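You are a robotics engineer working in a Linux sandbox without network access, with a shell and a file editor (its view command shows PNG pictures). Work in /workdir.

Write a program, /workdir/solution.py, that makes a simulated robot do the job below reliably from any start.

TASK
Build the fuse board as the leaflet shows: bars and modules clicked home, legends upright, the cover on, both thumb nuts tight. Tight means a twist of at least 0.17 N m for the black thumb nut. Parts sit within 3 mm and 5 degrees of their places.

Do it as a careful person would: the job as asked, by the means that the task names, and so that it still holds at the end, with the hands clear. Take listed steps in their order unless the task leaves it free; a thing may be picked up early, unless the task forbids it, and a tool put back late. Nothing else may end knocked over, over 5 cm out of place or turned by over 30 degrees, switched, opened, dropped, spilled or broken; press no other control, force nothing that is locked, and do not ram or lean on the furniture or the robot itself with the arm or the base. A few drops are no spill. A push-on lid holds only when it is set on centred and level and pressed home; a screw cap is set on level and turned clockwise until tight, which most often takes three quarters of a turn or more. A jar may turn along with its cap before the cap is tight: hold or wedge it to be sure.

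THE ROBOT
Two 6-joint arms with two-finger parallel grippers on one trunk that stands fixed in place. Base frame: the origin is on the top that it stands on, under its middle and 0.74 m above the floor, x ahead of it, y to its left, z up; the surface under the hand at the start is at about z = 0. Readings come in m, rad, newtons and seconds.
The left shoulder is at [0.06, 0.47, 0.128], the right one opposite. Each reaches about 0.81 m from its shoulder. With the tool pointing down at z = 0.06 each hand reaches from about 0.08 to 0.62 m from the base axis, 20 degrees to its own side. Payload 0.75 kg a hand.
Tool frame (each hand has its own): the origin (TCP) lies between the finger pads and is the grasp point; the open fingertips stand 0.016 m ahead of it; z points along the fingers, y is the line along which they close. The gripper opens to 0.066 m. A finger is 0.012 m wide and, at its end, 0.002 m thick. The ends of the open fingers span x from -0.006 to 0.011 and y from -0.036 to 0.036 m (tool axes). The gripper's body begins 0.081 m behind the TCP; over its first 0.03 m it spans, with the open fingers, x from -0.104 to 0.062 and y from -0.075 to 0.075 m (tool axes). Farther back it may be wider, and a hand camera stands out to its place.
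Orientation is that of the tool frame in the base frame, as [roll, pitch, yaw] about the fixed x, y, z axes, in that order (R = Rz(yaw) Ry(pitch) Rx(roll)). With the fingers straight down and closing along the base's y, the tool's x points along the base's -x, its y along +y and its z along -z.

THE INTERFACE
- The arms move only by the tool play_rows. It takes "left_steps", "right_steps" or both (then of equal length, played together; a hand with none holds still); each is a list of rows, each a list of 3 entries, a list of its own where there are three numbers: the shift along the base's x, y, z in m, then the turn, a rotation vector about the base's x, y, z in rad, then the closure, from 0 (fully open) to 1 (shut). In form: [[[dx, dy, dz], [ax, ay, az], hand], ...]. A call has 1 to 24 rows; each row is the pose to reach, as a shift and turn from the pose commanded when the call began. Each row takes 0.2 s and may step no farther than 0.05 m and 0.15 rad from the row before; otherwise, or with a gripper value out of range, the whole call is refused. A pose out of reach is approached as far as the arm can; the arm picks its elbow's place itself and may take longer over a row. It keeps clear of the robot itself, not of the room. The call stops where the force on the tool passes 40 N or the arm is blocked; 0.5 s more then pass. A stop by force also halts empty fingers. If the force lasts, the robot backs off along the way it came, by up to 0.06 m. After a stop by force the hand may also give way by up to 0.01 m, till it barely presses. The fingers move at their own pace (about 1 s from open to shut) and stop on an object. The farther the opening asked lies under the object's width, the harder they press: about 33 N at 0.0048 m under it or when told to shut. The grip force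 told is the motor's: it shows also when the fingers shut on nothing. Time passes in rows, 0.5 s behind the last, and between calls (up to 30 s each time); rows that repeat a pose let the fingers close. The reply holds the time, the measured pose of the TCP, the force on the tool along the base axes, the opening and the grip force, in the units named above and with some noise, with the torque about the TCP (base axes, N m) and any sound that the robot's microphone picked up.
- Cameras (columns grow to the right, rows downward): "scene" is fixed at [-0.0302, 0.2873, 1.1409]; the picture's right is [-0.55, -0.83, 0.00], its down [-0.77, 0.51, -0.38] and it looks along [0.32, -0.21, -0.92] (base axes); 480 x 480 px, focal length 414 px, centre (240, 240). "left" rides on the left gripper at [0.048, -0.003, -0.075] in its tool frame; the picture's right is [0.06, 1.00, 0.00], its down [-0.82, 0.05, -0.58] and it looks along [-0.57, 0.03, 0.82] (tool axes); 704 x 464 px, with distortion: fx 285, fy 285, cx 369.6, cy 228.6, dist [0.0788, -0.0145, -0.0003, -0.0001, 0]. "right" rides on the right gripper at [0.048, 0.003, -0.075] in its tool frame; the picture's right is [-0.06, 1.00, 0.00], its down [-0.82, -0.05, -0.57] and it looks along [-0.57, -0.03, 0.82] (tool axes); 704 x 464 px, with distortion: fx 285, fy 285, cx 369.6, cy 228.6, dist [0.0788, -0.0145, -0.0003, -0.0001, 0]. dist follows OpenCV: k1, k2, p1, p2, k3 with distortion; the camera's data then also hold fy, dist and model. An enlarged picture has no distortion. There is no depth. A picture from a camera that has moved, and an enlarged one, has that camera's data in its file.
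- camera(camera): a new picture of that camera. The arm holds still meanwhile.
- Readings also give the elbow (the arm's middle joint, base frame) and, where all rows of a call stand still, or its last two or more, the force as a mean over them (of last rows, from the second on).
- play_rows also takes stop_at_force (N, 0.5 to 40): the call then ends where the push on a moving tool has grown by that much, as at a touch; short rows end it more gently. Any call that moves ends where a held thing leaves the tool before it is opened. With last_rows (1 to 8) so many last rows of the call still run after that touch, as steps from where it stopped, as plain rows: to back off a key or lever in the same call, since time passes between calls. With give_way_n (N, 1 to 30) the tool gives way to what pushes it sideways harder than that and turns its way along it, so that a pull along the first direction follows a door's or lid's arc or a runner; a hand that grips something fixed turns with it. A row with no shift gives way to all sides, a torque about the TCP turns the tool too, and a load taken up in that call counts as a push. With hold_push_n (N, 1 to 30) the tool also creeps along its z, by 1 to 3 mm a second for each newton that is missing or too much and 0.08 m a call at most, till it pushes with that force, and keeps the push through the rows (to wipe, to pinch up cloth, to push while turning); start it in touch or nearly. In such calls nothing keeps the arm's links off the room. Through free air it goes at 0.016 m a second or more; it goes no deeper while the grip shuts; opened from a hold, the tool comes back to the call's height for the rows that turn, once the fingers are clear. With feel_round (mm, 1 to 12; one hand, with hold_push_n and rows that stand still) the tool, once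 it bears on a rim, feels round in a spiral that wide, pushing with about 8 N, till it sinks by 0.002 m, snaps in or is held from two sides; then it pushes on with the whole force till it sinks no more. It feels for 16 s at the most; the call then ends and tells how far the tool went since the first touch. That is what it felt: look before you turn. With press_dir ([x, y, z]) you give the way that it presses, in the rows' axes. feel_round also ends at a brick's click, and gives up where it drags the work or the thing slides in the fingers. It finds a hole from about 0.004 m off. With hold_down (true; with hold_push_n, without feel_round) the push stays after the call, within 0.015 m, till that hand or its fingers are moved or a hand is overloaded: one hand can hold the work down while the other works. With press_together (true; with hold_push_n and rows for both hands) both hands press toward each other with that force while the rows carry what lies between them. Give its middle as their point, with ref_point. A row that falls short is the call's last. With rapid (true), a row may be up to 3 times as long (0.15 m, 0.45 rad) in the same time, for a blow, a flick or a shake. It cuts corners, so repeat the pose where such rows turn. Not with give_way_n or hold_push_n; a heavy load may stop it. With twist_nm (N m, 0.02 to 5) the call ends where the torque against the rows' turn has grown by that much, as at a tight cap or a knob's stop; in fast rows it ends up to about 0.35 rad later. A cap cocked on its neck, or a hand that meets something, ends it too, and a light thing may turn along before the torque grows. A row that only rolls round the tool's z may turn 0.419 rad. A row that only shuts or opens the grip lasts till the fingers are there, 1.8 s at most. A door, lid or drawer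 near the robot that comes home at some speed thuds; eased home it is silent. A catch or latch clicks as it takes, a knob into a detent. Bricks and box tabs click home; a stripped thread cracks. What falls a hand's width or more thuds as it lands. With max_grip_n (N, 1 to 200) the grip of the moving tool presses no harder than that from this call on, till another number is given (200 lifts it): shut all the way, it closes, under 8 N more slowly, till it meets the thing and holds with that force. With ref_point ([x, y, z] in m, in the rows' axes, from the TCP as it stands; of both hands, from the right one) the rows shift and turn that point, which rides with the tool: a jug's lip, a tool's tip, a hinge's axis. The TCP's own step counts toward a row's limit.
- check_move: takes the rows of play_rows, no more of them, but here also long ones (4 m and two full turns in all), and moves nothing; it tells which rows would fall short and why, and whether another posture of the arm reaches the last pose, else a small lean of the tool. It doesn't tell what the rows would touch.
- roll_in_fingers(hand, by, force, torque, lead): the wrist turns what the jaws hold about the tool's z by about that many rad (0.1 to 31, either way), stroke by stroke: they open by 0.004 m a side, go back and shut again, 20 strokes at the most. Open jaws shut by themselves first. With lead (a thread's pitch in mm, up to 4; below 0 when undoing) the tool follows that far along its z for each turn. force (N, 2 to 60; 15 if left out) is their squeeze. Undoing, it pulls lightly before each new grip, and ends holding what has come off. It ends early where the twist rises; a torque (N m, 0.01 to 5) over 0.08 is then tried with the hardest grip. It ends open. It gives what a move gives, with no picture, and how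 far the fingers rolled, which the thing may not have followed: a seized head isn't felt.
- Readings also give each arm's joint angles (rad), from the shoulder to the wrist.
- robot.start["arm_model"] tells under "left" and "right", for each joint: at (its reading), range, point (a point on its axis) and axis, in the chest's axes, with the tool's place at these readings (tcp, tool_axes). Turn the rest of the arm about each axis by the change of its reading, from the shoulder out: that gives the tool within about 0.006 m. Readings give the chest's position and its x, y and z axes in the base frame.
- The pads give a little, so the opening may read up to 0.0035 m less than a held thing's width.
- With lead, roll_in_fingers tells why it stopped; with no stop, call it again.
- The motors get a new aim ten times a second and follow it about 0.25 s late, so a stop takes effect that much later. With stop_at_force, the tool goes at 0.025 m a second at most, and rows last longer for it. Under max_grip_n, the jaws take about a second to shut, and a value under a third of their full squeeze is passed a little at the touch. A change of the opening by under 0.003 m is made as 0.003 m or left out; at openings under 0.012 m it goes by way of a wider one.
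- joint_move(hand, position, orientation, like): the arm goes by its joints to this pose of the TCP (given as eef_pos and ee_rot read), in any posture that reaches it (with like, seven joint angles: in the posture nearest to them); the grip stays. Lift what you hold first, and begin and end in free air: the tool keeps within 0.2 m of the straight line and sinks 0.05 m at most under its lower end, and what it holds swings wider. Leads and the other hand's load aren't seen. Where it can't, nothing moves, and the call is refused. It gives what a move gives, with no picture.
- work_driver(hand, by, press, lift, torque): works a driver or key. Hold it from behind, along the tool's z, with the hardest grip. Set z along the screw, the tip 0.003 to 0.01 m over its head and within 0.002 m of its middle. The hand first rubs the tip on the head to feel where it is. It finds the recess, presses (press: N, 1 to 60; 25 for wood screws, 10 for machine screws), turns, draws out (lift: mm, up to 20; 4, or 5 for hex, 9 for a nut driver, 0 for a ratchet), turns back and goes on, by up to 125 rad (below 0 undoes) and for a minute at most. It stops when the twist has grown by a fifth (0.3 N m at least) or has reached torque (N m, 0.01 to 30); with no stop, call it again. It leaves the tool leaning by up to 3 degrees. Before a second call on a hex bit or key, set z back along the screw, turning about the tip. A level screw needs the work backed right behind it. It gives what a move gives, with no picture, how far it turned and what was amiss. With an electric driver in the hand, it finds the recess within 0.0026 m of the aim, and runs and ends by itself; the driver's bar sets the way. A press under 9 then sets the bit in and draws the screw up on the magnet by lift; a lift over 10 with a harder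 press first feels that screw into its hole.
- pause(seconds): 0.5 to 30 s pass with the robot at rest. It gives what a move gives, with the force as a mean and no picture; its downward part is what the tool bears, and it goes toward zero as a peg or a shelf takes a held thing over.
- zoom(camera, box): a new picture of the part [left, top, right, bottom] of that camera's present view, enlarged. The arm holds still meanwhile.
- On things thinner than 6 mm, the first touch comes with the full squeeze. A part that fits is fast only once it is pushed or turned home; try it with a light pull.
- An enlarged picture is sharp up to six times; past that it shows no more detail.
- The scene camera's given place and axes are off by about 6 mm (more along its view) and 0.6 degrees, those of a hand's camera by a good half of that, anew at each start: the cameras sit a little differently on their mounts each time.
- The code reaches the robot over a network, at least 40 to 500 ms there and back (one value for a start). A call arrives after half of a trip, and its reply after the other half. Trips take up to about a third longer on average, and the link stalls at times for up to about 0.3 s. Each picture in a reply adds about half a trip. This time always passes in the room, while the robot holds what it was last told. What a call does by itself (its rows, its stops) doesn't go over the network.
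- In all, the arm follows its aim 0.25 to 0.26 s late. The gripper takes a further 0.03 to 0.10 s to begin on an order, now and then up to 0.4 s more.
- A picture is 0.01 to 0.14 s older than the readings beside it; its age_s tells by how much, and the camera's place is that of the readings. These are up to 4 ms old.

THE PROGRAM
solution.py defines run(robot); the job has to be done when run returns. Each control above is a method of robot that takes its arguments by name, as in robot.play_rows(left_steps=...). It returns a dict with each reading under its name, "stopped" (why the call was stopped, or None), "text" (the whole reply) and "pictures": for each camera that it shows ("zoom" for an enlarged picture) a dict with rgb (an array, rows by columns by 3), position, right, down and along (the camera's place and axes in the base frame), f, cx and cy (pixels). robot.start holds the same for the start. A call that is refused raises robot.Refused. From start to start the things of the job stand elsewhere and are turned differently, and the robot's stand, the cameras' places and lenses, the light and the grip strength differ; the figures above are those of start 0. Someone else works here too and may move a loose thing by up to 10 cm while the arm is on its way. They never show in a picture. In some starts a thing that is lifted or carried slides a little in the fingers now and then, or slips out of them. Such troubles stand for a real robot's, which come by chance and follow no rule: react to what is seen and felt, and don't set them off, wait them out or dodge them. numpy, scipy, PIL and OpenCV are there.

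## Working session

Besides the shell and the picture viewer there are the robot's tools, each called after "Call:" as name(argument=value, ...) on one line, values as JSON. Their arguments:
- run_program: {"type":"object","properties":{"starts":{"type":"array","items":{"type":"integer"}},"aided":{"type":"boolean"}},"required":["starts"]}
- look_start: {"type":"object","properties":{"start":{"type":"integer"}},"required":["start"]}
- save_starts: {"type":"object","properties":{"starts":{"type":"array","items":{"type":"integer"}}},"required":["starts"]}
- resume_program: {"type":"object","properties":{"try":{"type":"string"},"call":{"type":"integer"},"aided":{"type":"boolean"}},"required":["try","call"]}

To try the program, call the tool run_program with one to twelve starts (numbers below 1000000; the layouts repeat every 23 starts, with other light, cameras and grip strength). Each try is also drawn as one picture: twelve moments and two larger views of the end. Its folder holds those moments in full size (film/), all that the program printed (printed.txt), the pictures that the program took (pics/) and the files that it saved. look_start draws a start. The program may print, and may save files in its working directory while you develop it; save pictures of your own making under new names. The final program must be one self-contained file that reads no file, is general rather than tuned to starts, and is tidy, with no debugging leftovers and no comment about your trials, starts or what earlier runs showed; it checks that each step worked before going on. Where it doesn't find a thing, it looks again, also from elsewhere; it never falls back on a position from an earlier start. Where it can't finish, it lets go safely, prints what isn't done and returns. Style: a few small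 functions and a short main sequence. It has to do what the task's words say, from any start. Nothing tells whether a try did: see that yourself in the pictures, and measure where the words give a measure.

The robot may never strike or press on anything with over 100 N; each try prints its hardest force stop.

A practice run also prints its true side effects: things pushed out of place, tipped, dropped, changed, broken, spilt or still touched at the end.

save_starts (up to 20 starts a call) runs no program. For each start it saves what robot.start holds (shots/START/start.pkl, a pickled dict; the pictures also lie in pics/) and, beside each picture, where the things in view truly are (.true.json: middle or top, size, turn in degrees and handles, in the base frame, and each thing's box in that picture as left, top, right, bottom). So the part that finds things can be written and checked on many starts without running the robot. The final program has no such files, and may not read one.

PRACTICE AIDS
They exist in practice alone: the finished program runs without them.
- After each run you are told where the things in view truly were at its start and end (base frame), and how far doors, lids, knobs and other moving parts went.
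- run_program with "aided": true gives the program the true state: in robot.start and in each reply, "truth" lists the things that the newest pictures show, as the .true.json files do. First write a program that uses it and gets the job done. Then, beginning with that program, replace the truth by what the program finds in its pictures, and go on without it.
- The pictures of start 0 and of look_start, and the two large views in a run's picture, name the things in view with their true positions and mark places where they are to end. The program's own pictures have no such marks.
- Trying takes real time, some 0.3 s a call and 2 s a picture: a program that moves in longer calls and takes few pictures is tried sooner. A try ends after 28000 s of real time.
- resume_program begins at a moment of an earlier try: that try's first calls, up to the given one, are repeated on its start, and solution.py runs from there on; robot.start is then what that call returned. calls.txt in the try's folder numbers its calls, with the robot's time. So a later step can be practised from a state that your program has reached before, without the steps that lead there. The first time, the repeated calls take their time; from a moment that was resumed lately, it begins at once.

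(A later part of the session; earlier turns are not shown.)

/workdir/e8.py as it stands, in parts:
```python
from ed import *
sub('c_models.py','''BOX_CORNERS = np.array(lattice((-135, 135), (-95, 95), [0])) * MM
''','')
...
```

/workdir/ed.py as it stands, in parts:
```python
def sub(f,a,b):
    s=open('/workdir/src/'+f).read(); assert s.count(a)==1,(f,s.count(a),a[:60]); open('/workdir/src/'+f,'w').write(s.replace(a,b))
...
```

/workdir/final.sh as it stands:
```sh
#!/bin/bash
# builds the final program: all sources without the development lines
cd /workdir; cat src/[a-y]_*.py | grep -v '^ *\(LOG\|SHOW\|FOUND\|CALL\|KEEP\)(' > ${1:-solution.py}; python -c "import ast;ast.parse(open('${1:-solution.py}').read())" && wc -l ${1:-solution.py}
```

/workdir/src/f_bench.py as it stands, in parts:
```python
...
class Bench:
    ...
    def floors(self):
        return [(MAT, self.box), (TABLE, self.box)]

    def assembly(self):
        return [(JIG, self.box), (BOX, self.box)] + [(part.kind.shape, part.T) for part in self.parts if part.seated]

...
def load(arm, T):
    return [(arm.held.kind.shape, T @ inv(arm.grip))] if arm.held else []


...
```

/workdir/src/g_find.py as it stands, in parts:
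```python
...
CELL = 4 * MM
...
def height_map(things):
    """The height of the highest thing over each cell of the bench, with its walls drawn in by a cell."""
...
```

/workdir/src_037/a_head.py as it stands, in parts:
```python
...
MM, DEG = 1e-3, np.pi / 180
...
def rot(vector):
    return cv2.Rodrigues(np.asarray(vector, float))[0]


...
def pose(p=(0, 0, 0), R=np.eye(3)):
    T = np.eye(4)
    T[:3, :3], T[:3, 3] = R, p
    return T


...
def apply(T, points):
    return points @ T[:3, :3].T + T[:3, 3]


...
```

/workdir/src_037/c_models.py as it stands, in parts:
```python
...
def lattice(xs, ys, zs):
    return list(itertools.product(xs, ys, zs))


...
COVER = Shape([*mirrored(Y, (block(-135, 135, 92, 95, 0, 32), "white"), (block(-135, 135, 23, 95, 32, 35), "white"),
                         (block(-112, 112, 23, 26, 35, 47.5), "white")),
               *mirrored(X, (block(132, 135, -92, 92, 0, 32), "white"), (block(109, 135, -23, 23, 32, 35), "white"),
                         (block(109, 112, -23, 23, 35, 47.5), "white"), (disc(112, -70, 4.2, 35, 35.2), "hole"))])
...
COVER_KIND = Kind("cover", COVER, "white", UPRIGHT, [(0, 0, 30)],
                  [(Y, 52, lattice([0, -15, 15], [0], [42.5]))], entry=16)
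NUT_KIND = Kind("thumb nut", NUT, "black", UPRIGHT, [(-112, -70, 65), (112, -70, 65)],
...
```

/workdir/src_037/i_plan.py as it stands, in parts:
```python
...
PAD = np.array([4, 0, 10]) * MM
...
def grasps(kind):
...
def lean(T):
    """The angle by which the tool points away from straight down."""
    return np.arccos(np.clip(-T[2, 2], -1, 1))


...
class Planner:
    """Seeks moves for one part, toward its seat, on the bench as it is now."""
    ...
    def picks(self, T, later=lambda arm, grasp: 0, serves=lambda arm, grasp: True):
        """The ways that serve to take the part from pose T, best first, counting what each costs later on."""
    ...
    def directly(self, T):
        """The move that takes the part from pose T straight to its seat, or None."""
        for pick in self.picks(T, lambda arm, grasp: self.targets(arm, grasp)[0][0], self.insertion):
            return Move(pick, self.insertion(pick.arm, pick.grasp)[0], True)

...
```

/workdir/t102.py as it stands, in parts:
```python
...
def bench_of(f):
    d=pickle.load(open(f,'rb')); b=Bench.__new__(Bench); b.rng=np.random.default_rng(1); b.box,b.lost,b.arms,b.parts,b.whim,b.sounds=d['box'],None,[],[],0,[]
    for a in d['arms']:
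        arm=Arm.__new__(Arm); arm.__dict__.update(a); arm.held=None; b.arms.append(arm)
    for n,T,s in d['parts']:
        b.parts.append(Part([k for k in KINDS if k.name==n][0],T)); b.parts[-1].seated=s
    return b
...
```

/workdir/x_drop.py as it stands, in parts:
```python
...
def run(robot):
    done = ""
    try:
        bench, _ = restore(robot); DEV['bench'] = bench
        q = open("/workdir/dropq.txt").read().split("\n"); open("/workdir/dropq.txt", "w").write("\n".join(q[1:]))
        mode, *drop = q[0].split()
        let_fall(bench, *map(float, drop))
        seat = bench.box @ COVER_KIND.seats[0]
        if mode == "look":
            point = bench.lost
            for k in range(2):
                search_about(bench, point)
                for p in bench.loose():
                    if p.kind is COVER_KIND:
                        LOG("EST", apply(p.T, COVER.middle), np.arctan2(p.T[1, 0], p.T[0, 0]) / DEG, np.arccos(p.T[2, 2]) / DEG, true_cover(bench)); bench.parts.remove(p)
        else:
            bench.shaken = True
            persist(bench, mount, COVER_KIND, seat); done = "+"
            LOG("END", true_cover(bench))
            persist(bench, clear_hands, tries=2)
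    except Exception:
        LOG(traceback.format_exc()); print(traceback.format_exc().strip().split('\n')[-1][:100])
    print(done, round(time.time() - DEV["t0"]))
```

View /workdir/v/a.png

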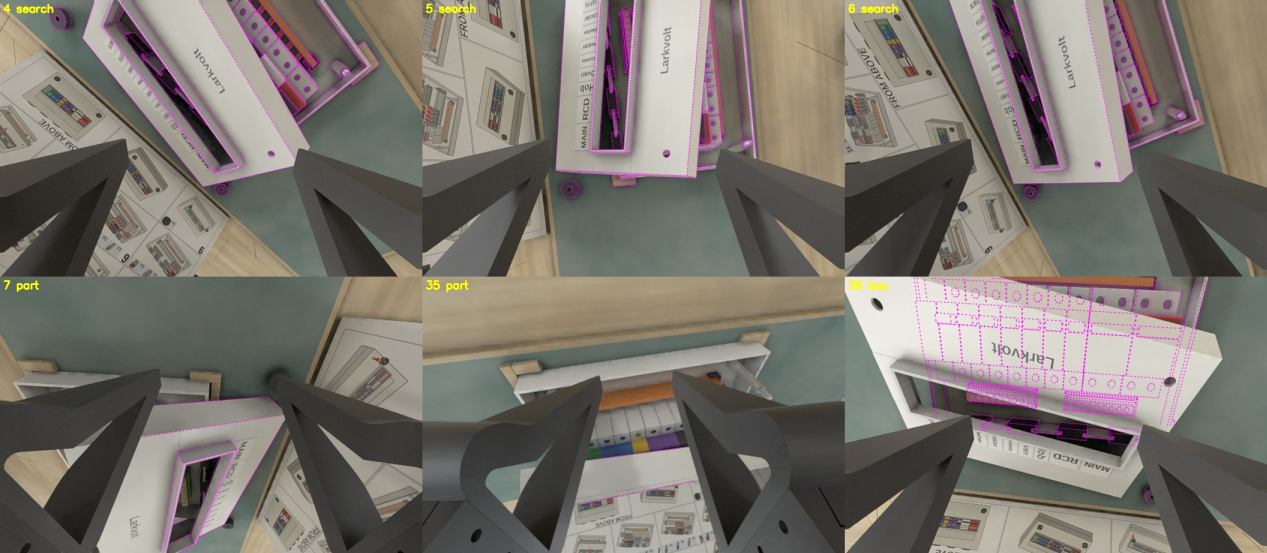

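```bash
cd /workdir && export OMP_NUM_THREADS=1 && cat > t103.py <<'E'
from t102 import *
def desc(m): return None if m is None else (m.pick.arm.side[0],round(lean(m.pick.grasp.G)/DEG),tuple((apply(m.pick.grasp.G,PAD)/MM).round(1)[[0,2]].tolist()))
def toppled(b,x,y,yaw):
    H=height_map(b.assembly()+b.floors()); P=COVER.frame[::3]; best=None
    for a in range(0,360,10):
        for t in np.arange(0,40,2):
            R=rot(rot(Z*a*DEG)@X*t*DEG)@rot(Z*yaw*DEG); Q=P@R.T+[x,y,0]-R@COVER.middle*[1,1,0]
            h=H[(Q[:,0]/CELL+.5).astype(int),((Q[:,1]+.7)/CELL+.5).astype(int)]; z=(h-Q[:,2]).max(); m=z+(R@COVER.middle)[2]
            if best is None or m<best[0]: best=m,pose([x,y,z+.002]-R@COVER.middle*[1,1,0],R)
    return best[1]
b=bench_of('runs/036_start105/st17.pkl'); rng=np.random.default_rng(0)
try: Ts=pickle.load(open('t103.pkl','rb'))
except Exception:
    Ts=[toppled(b,.305+rng.uniform(-.06,.08),.04+rng.uniform(-.03,.22),-90+rng.choice([rng.normal(0,15),rng.uniform(0,360)])) for _ in range(60)]
    Ts.append([T for k,T in pickle.load(open('runs/050_start105/s006.pkl','rb'))['things'] if k=='cover'][0]); pickle.dump(Ts,open('t103.pkl','wb'))
for name,pts in (('old',lattice([0,-15,15],[0],[42.5])),('44.5',lattice([0,-15,15],[0],[42.5,44.5]))):
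    COVER_KIND.pinches=[(Y,52,pts)]; grasps.cache_clear(); print(name,sorted({(round(lean(g.G)/DEG),round(apply(g.G,PAD)[2]/MM,1)) for g in grasps(COVER_KIND)}))
    part=[p for p in b.parts if p.kind is COVER_KIND][0]; out=[]
    for T in Ts:
        part.T=T; P=Planner(b,part,b.box@COVER_KIND.seats[0]); m=P.directly(T)
        out.append(desc(m) or ('bench' if any(P.picks(T)) else 'NONE',(T[:2,3]/MM).round().tolist(),T[:2,2].round(2).tolist()))
    print([o for o in out if o[0] in('bench','NONE')], sum(o[0] in 'lr' and o[1]>0 for o in out))
    res=[]
    for f in sorted(glob.glob('runs/03[16]*/st17.pkl')):
        c=bench_of(f); p=[p for p in c.parts if p.kind is COVER_KIND][0]; res.append(desc(Planner(c,p,c.box@COVER_KIND.seats[0]).directly(p.T)))
    print({r:res.count(r) for r in set(res)})
E
time python t103.py
```

```text
old [(0, np.float64(42.5))]
[('NONE', [339.0, 54.0], [0.34, -0.0]), ('NONE', [325.0, 18.0], [0.24, -0.04]), ('NONE', [354.0, 48.0], [0.4, -0.07]), ('bench', [296.0, 13.0], [0.24, -0.14]), ('NONE', [362.0, 39.0], [0.46, -0.08])] 0
{('l', 0, (0.0, 42.5)): 18, ('l', 0, (-15.0, 42.5)): 2}
44.5 [(0, np.float64(42.5)), (0, np.float64(44.5)), (10, np.float64(44.5)), (20, np.float64(44.5)), (30, np.float64(44.5)), (40, np.float64(44.5)), (50, np.float64(44.5))]
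[] 5
{('l', 0, (0.0, 42.5)): 18, ('l', 0, (-15.0, 42.5)): 2}
real	0m17.965s
user	0m17.469s
sys	0m0.134s
```

```bash
cd /workdir && export OMP_NUM_THREADS=1 && python - <<'E'
from ed import *
sub('c_models.py',"lattice([0, -15, 15], [0], [42.5])","lattice([0, -15, 15], [0], [42.5, 44.5])")
E
sed -i 's/persist(bench, mount, COVER_KIND, seat); done/persist(bench, mount, COVER_KIND, seat, tries=2); done/' x_drop.py
./build.sh x_dev.py x_main1.py x_drop.py
cat > dropq.txt <<'E'
go 70 20 -15 5
go 50 0 5 5
go 85 40 0 5
E
```

```text
2303 solution.py
```

Call:
resume_program(try="036_start105", call=566, aided=true)

```text
start 105: the program ran to its end; ended at 1019 s after 50 calls; force stops 0; side effects: none; picture: runs/053_start105/film.png
truly, at the start (base frame, m): slide-in grommet middle [0.435, 0.395, 0.021], turned 147.0 degrees; slide-in grommet middle [0.432, 0.442, 0.021], turned -9.0 degrees; slide-in grommet middle [0.522, 0.34, 0.019], turned 149.0 degrees; slide-in grommet middle [0.448, 0.231, 0.021], turned 23.0 degrees; orange busbar middle [0.402, -0.413, 0.021], turned 174.0 degrees; fuse board cover middle [0.305, 0.345, 0.033], turned -90.0 degrees; blue neutral bar middle [0.485, 0.046, 0.016], turned 73.0 degrees; green earth bar middle [0.432, 0.013, 0.016], turned -95.0 degrees; red main switch middle [0.245, -0.155, 0.047], turned -90.0 degrees; white trip switch middle [0.37, -0.155, 0.047], turned -90.0 degrees; black breaker middle [0.37, -0.318, 0.047], turned -90.0 degrees; purple breaker middle [0.245, -0.22, 0.047], turned -90.0 degrees; purple breaker middle [0.37, -0.367, 0.047], turned -90.0 degrees; yellow breaker middle [0.245, -0.318, 0.047], turned -90.0 degrees; blue breaker middle [0.37, -0.269, 0.047],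 turned -90.0 degrees; blue breaker middle [0.245, -0.367, 0.047], turned -90.0 degrees
truly, at the end (base frame, m): slide-in grommet middle [0.399, 0.072, 0.026], turned 90.0 degrees; slide-in grommet middle [0.398, 0.132, 0.026], turned -89.0 degrees; slide-in grommet middle [0.399, 0.012, 0.026], turned 90.0 degrees; orange busbar middle [0.263, 0.041, 0.025], turned -89.0 degrees; fuse board cover middle [0.305, 0.042, 0.063], turned -89.0 degrees; blue neutral bar middle [0.366, 0.099, 0.025], turned 90.0 degrees; green earth bar middle [0.367, -0.017, 0.025], turned -89.0 degrees; red main switch middle [0.305, 0.131, 0.058], turned -89.0 degrees; white trip switch middle [0.305, 0.094, 0.058], turned -89.0 degrees; black breaker middle [0.305, 0.068, 0.058], turned -89.0 degrees; purple breaker middle [0.306, 0.05, 0.058], turned -89.0 degrees; purple breaker middle [0.306, 0.032, 0.058], turned -89.0 degrees; yellow breaker middle [0.306, 0.014, 0.058], turned -89.0 degrees; blue breaker middle [0.306, -0.004, 0.058], turned -89.0 degrees; blue breaker middle [0.306, -0.022, 0.058], turned -89.0 degrees; green breaker middle [0.306, -0.04, 0.058], turned -89.0 degrees
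+ 128
```

Call:
resume_program(try="036_start105", call=566, aided=true)

```text
start 105: the program ran to its end; ended at 1015 s after 50 calls; force stops 0; side effects: none; picture: runs/054_start105/film.png
truly, at the start (base frame, m): slide-in grommet middle [0.435, 0.395, 0.021], turned 147.0 degrees; slide-in grommet middle [0.432, 0.442, 0.021], turned -9.0 degrees; slide-in grommet middle [0.522, 0.34, 0.019], turned 149.0 degrees; slide-in grommet middle [0.448, 0.231, 0.021], turned 23.0 degrees; orange busbar middle [0.402, -0.413, 0.021], turned 174.0 degrees; fuse board cover middle [0.305, 0.345, 0.033], turned -90.0 degrees; blue neutral bar middle [0.485, 0.046, 0.016], turned 73.0 degrees; green earth bar middle [0.432, 0.013, 0.016], turned -95.0 degrees; red main switch middle [0.245, -0.155, 0.047], turned -90.0 degrees; white trip switch middle [0.37, -0.155, 0.047], turned -90.0 degrees; black breaker middle [0.37, -0.318, 0.047], turned -90.0 degrees; purple breaker middle [0.245, -0.22, 0.047], turned -90.0 degrees; purple breaker middle [0.37, -0.367, 0.047], turned -90.0 degrees; yellow breaker middle [0.245, -0.318, 0.047], turned -90.0 degrees; blue breaker middle [0.37, -0.269, 0.047], turned -90.0 degrees; blue breaker middle [0.245, -0.367, 0.047], turned -90.0 degrees
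truly, at the end (base frame, m): slide-in grommet middle [0.399, 0.072, 0.026], turned 90.0 degrees; slide-in grommet middle [0.398, 0.132, 0.026], turned -89.0 degrees; slide-in grommet middle [0.399, 0.012, 0.026], turned 90.0 degrees; orange busbar middle [0.263, 0.041, 0.025], turned -89.0 degrees; fuse board cover middle [0.305, 0.042, 0.063], turned -89.0 degrees; blue neutral bar middle [0.366, 0.099, 0.025], turned 90.0 degrees; green earth bar middle [0.367, -0.017, 0.025], turned -89.0 degrees; red main switch middle [0.305, 0.13, 0.058], turned -89.0 degrees; white trip switch middle [0.305, 0.094, 0.058], turned -89.0 degrees; black breaker middle [0.305, 0.068, 0.058], turned -89.0 degrees; purple breaker middle [0.306, 0.05, 0.058], turned -89.0 degrees; purple breaker middle [0.306, 0.032, 0.058], turned -89.0 degrees; yellow breaker middle [0.306, 0.014, 0.058], turned -89.0 degrees; blue breaker middle [0.306, -0.004, 0.058], turned -89.0 degrees; blue breaker middle [0.306, -0.023, 0.058], turned -89.0 degrees; green breaker middle [0.306, -0.04, 0.058], turned -89.0 degrees
+ 129
```

Call:
resume_program(try="036_start105", call=566, aided=true)

```text
start 105: the program ran to its end; ended at 1021 s after 50 calls; force stops 0; side effects: none; picture: runs/055_start105/film.png
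truly, at the start (base frame, m): slide-in grommet middle [0.435, 0.395, 0.021], turned 147.0 degrees; slide-in grommet middle [0.432, 0.442, 0.021], turned -9.0 degrees; slide-in grommet middle [0.522, 0.34, 0.019], turned 149.0 degrees; slide-in grommet middle [0.448, 0.231, 0.021], turned 23.0 degrees; orange busbar middle [0.402, -0.413, 0.021], turned 174.0 degrees; fuse board cover middle [0.305, 0.345, 0.033], turned -90.0 degrees; blue neutral bar middle [0.485, 0.046, 0.016], turned 73.0 degrees; green earth bar middle [0.432, 0.013, 0.016], turned -95.0 degrees; red main switch middle [0.245, -0.155, 0.047], turned -90.0 degrees; white trip switch middle [0.37, -0.155, 0.047], turned -90.0 degrees; black breaker middle [0.37, -0.318, 0.047], turned -90.0 degrees; purple breaker middle [0.245, -0.22, 0.047], turned -90.0 degrees; purple breaker middle [0.37, -0.367, 0.047], turned -90.0 degrees; yellow breaker middle [0.245, -0.318, 0.047], turned -90.0 degrees; blue breaker middle [0.37, -0.269, 0.047], turned -90.0 degrees; blue breaker middle [0.245, -0.367, 0.047], turned -90.0 degrees
truly, at the end (base frame, m): slide-in grommet middle [0.398, 0.072, 0.026], turned 91.0 degrees; slide-in grommet middle [0.398, 0.132, 0.026], turned -89.0 degrees; slide-in grommet middle [0.399, 0.012, 0.026], turned 91.0 degrees; orange busbar middle [0.262, 0.04, 0.025], turned -89.0 degrees; fuse board cover middle [0.306, 0.039, 0.063], turned -89.0 degrees; blue neutral bar middle [0.366, 0.099, 0.025], turned 90.0 degrees; green earth bar middle [0.367, -0.017, 0.025], turned -89.0 degrees; red main switch middle [0.305, 0.13, 0.058], turned -89.0 degrees; white trip switch middle [0.305, 0.094, 0.058], turned -89.0 degrees; black breaker middle [0.305, 0.068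, 0.058], turned -89.0 degrees; purple breaker middle [0.306, 0.049, 0.058], turned -89.0 degrees; purple breaker middle [0.306, 0.032, 0.058], turned -89.0 degrees; yellow breaker middle [0.306, 0.013, 0.058], turned -89.0 degrees; blue breaker middle [0.306, -0.005, 0.058], turned -89.0 degrees; blue breaker middle [0.306, -0.023, 0.058], turned -89.0 degrees; green breaker middle [0.307, -0.04, 0.058], turned -89.0 degrees
+ 132
```

```bash
cd /workdir; for r in 053 054 055; do echo == $r; sed -n '/dropped/,$p' runs/${r}_start105/log.txt | grep -v " cal " | cut -c1-130 | head -34; done
```

```text
== 053
  961 c12 dropped 70.0 20.0 -15.0 5.0 0.00
  968 c16 #3 box 0.14 [-0.96 -1.9 -0.96 -1.9 -0.85 -0.86 0.46 0.45 0.54 -0.79 1.2 -0.09]
  977 c19 => cover [361.7 37.5 52.4] [0.00 -0.47 0.88] 0.43 22064.7 0.94
  977 c19 #6 search
  977 c19 pick cover left 40.3 [0.00 0.00 44.5] [0.50 0.00 -0.87] 0.07
  985 c20 #7 part cover 0.47 0.97 [-1.0 -3.4 -0.42 1.2 -0.51 -1.1]
  988 c22 #8 part cover 0.45 0.95 [-0.67 -1.4 -0.60 0.23 0.06 -0.00]
  992 c24 at grasp [1.3 1.2 -0.24 -0.15 -0.13 -0.02]
  993 c25 width 52.2 52.0
  998 c27 #9 load cover 0.45 [-0.28 -0.90 -0.02 1.6 0.84 0.83]
  998 c27 #10 load cover 0.44 [-0.43 -0.91 -0.11 1.6 0.84 0.84]
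 1000 c28 #11 load cover 0.40 [-0.48 0.86 2.4 -1.7 -0.78 -1.2]
 1000 c28 #12 load cover 0.42 [4.3 1.1 5.3 -1.4 -0.70 -0.37]
 1002 c29 above [0.21 0.54 -3.9 0.73 0.51 -0.12]
 1004 c30 peck [1.3 1.6 -13.0] [0.29 -0.42 -13.0 0.12 0.16 0.54] [0.60 -1.0 -2.2]
 1007 c32 force [0.70 -0.20 15.3]
 1008 c33 pushed 10 [0.10 -1.2 -0.50 -0.43 0.30 0.49]
 1012 c36 #13 part cover 0.54 0.97 [-0.50 0.01 -0.87 0.81 -0.26 -0.19]
 1012 c36 left [-0.61 -0.33 -0.88]
 1012 c36 left [-0.61 -0.33 -0.88]
 1012 c36 END TRUE [0.305, 0.042, 0.063] yaw -89.0 tilt 0 [0.039, 0.086]
== 054
  961 c12 dropped 50.0 0.00 5.0 5.0 0.00
  968 c16 #3 box 0.14 [-1.4 -2.2 -1.4 -2.3 -0.39 -0.40 0.87 0.86 0.44 0.79 1.0 1.4]
  974 c19 => cover [350.1 45.5 48.8] [0.01 -0.35 0.94] 0.51 24197.8 0.96
  974 c19 #6 search
  974 c19 pick cover left 23.0 [0.00 0.00 44.5] [0.17 0.00 -0.98] 0.07
  983 c20 #7 part cover 0.47 0.91 [-1.0 -2.2 -0.51 0.26 -0.47 -0.22]
  986 c22 #8 part cover 0.46 0.88 [0.16 -0.94 0.75 0.23 -0.06 -0.37]
  990 c24 at grasp [0.11 1.7 -2.1 0.30 0.27 -0.05]
  991 c25 width 52.2 52.0
  995 c27 #9 load cover 0.45 [1.00 0.68 -1.6 -1.4 -0.10 0.20]
  997 c28 #10 load cover 0.40 [-3.3 -0.26 3.0 1.9 -0.03 -0.32]
  997 c28 #11 load cover 0.42 [-4.6 -0.23 3.3 1.9 0.26 -0.41]
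  998 c29 above [0.38 1.3 -4.6 0.41 0.37 0.02]
 1000 c30 peck [2.7 1.7 -10.3] [0.94 -2.2 -10.3 -0.32 -0.32 0.31] [0.50 -2.9 -0.20]
 1004 c32 force [-1.2 0.40 10.7]
 1005 c33 pushed 10 [0.07 -2.3 -0.69 -0.31 -0.36 0.18]
 1008 c36 #12 part cover 0.58 0.96 [-0.61 2.4 -0.82 -0.28 -0.32 0.00]
 1008 c36 left [-0.74 2.5 -0.82]
 1008 c36 left [-0.74 2.5 -0.82]
 1008 c36 END TRUE [0.305, 0.042, 0.063] yaw -89.0 tilt 0 [0.039, 0.086]
== 055
  960 c12 dropped 85.0 40.0 0.00 5.0 0.00
  967 c16 #3 box 0.15 [-0.43 -1.3 -0.43 -1.3 -0.91 -0.92 0.37 0.36 0.58 -0.54 1.8 0.69]
  976 c19 => cover [378.0 75.5 52.8] [0.01 -0.47 0.88] 0.41 21746.1 0.91
  976 c19 #6 search
  976 c19 pick cover left 34.1 [0.00 0.00 44.5] [0.34 0.00 -0.94] 0.07
  988 c21 #7 part cover 0.48 0.87 [-0.29 -1.8 -1.1 0.08 -0.02 -0.65]
  991 c23 #8 part cover 0.42 0.88 [-0.42 -2.6 -1.5 0.48 0.12 0.08]
  994 c24 at grasp [1.2 0.13 0.39 -0.05 -0.03 0.32]
  995 c25 width 52.2 52.0
 1000 c27 #9 load cover 0.35 [2.0 1.3 -3.8 -1.7 -0.32 0.68]
 1000 c27 #10 load cover 0.36 [3.5 1.3 -4.4 -1.7 -0.58 0.74]
 1003 c28 #11 load cover 0.45 [0.34 -0.01 -0.13 0.01 -0.04 0.00]
 1003 c28 #12 load cover 0.45 [0.43 -0.01 -0.16 0.01 -0.05 0.01]
 1004 c29 above [0.17 1.1 -1.4 0.09 -0.11 -0.04]
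 1006 c30 peck [0.64 1.4 -13.1] [1.0 0.33 -13.1 0.00 -0.15 0.18] [0.80 -0.60 -1.3]
 1010 c32 force [-3.7 4.2 13.6]
 1010 c33 pushed 10 [1.2 0.28 1.2 -0.03 -0.62 -0.46]
 1014 c36 #13 part cover 0.58 0.98 [0.77 -2.4 -1.3 0.17 0.25 -0.09]
 1014 c36 left [0.87 -2.5 -1.3]
 1014 c36 left [0.87 -2.5 -1.3]
 1014 c36 END TRUE [0.306, 0.039, 0.063] yaw -89.0 tilt 0 [0.039, 0.086]
```

```bash
cd /workdir && export OMP_NUM_THREADS=1 && python mock.py 0 2>&1 | tail -2; ./final.sh && python t86.py; awk 'length>120' solution.py | wc -l; grep -c -E "LOG|SHOW|truth|open\(|imwrite|pickle" solution.py; cp solution.py final_056.py; diff final_037.py final_056.py
```

```text
0 sim 666 s, 383 calls, cpu 30
2124 solution.py
unused def run
unused local later {'arm'}
undefined set()
212 [(32, 'fetch'), (29, 'route'), (26, '__init__'), (25, 'click_in'), (23, 'best_step'), (22, 'outline')]
long []
['time.', 'print(', 'print(', 'print(']
0
0
314c314
<                   [(Y, 52, lattice([0, -15, 15], [0], [42.5]))], entry=16)
---
>                   [(Y, 52, lattice([0, -15, 15], [0], [42.5, 44.5]))], entry=16)
717c717
<     whim: how much chance there is in the planning.
---
>     lost: the part that is to be sought anew; whim: how much chance there is in the planning.
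723c723
<         self.lost_at, self.whim, self.rng = None, 0, np.random.default_rng(0)
---
>         self.lost, self.whim, self.rng = None, 0, np.random.default_rng(0)
1011c1011
<     turns[(rng.random(len(R)) < .7) | (shape.radius > .1), :2] = 0
---
>     turns[rng.random(len(R)) < .7, :2] = 0
1320,1321c1320,1322
< def search_about(bench, point):
<     """Looks from three sides for the parts near a point that are missing, or no longer lie as they did."""
---
> def search_about(bench, lost):
>     """Looks from three sides, where a lost part last was, for parts that are missing or no longer lie as they did."""
>     point = apply(lost.T, lost.kind.shape.middle) * [1, 1, 0] + .02 * Z
1324c1325
<         views.append(look_from(bench, arm, point, .3, slant))
---
>         views.append(look_from(bench, arm, point, max(.3, 2.4 * lost.kind.shape.radius), slant))
1340,1342c1341,1343
<     if bench.lost_at is not None:
<         point, bench.lost_at = bench.lost_at, None
<         search_about(bench, point)
---
>     if bench.lost:
>         lost, bench.lost = bench.lost, None
>         search_about(bench, lost)
1356,1357c1357
<     bench.parts = [other for other in bench.parts if other is not part]
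<     bench.lost_at = apply(part.T, part.kind.shape.middle) * [1, 1, 0] + .02 * Z
---
>     bench.parts, bench.lost = [other for other in bench.parts if other is not part], part
```

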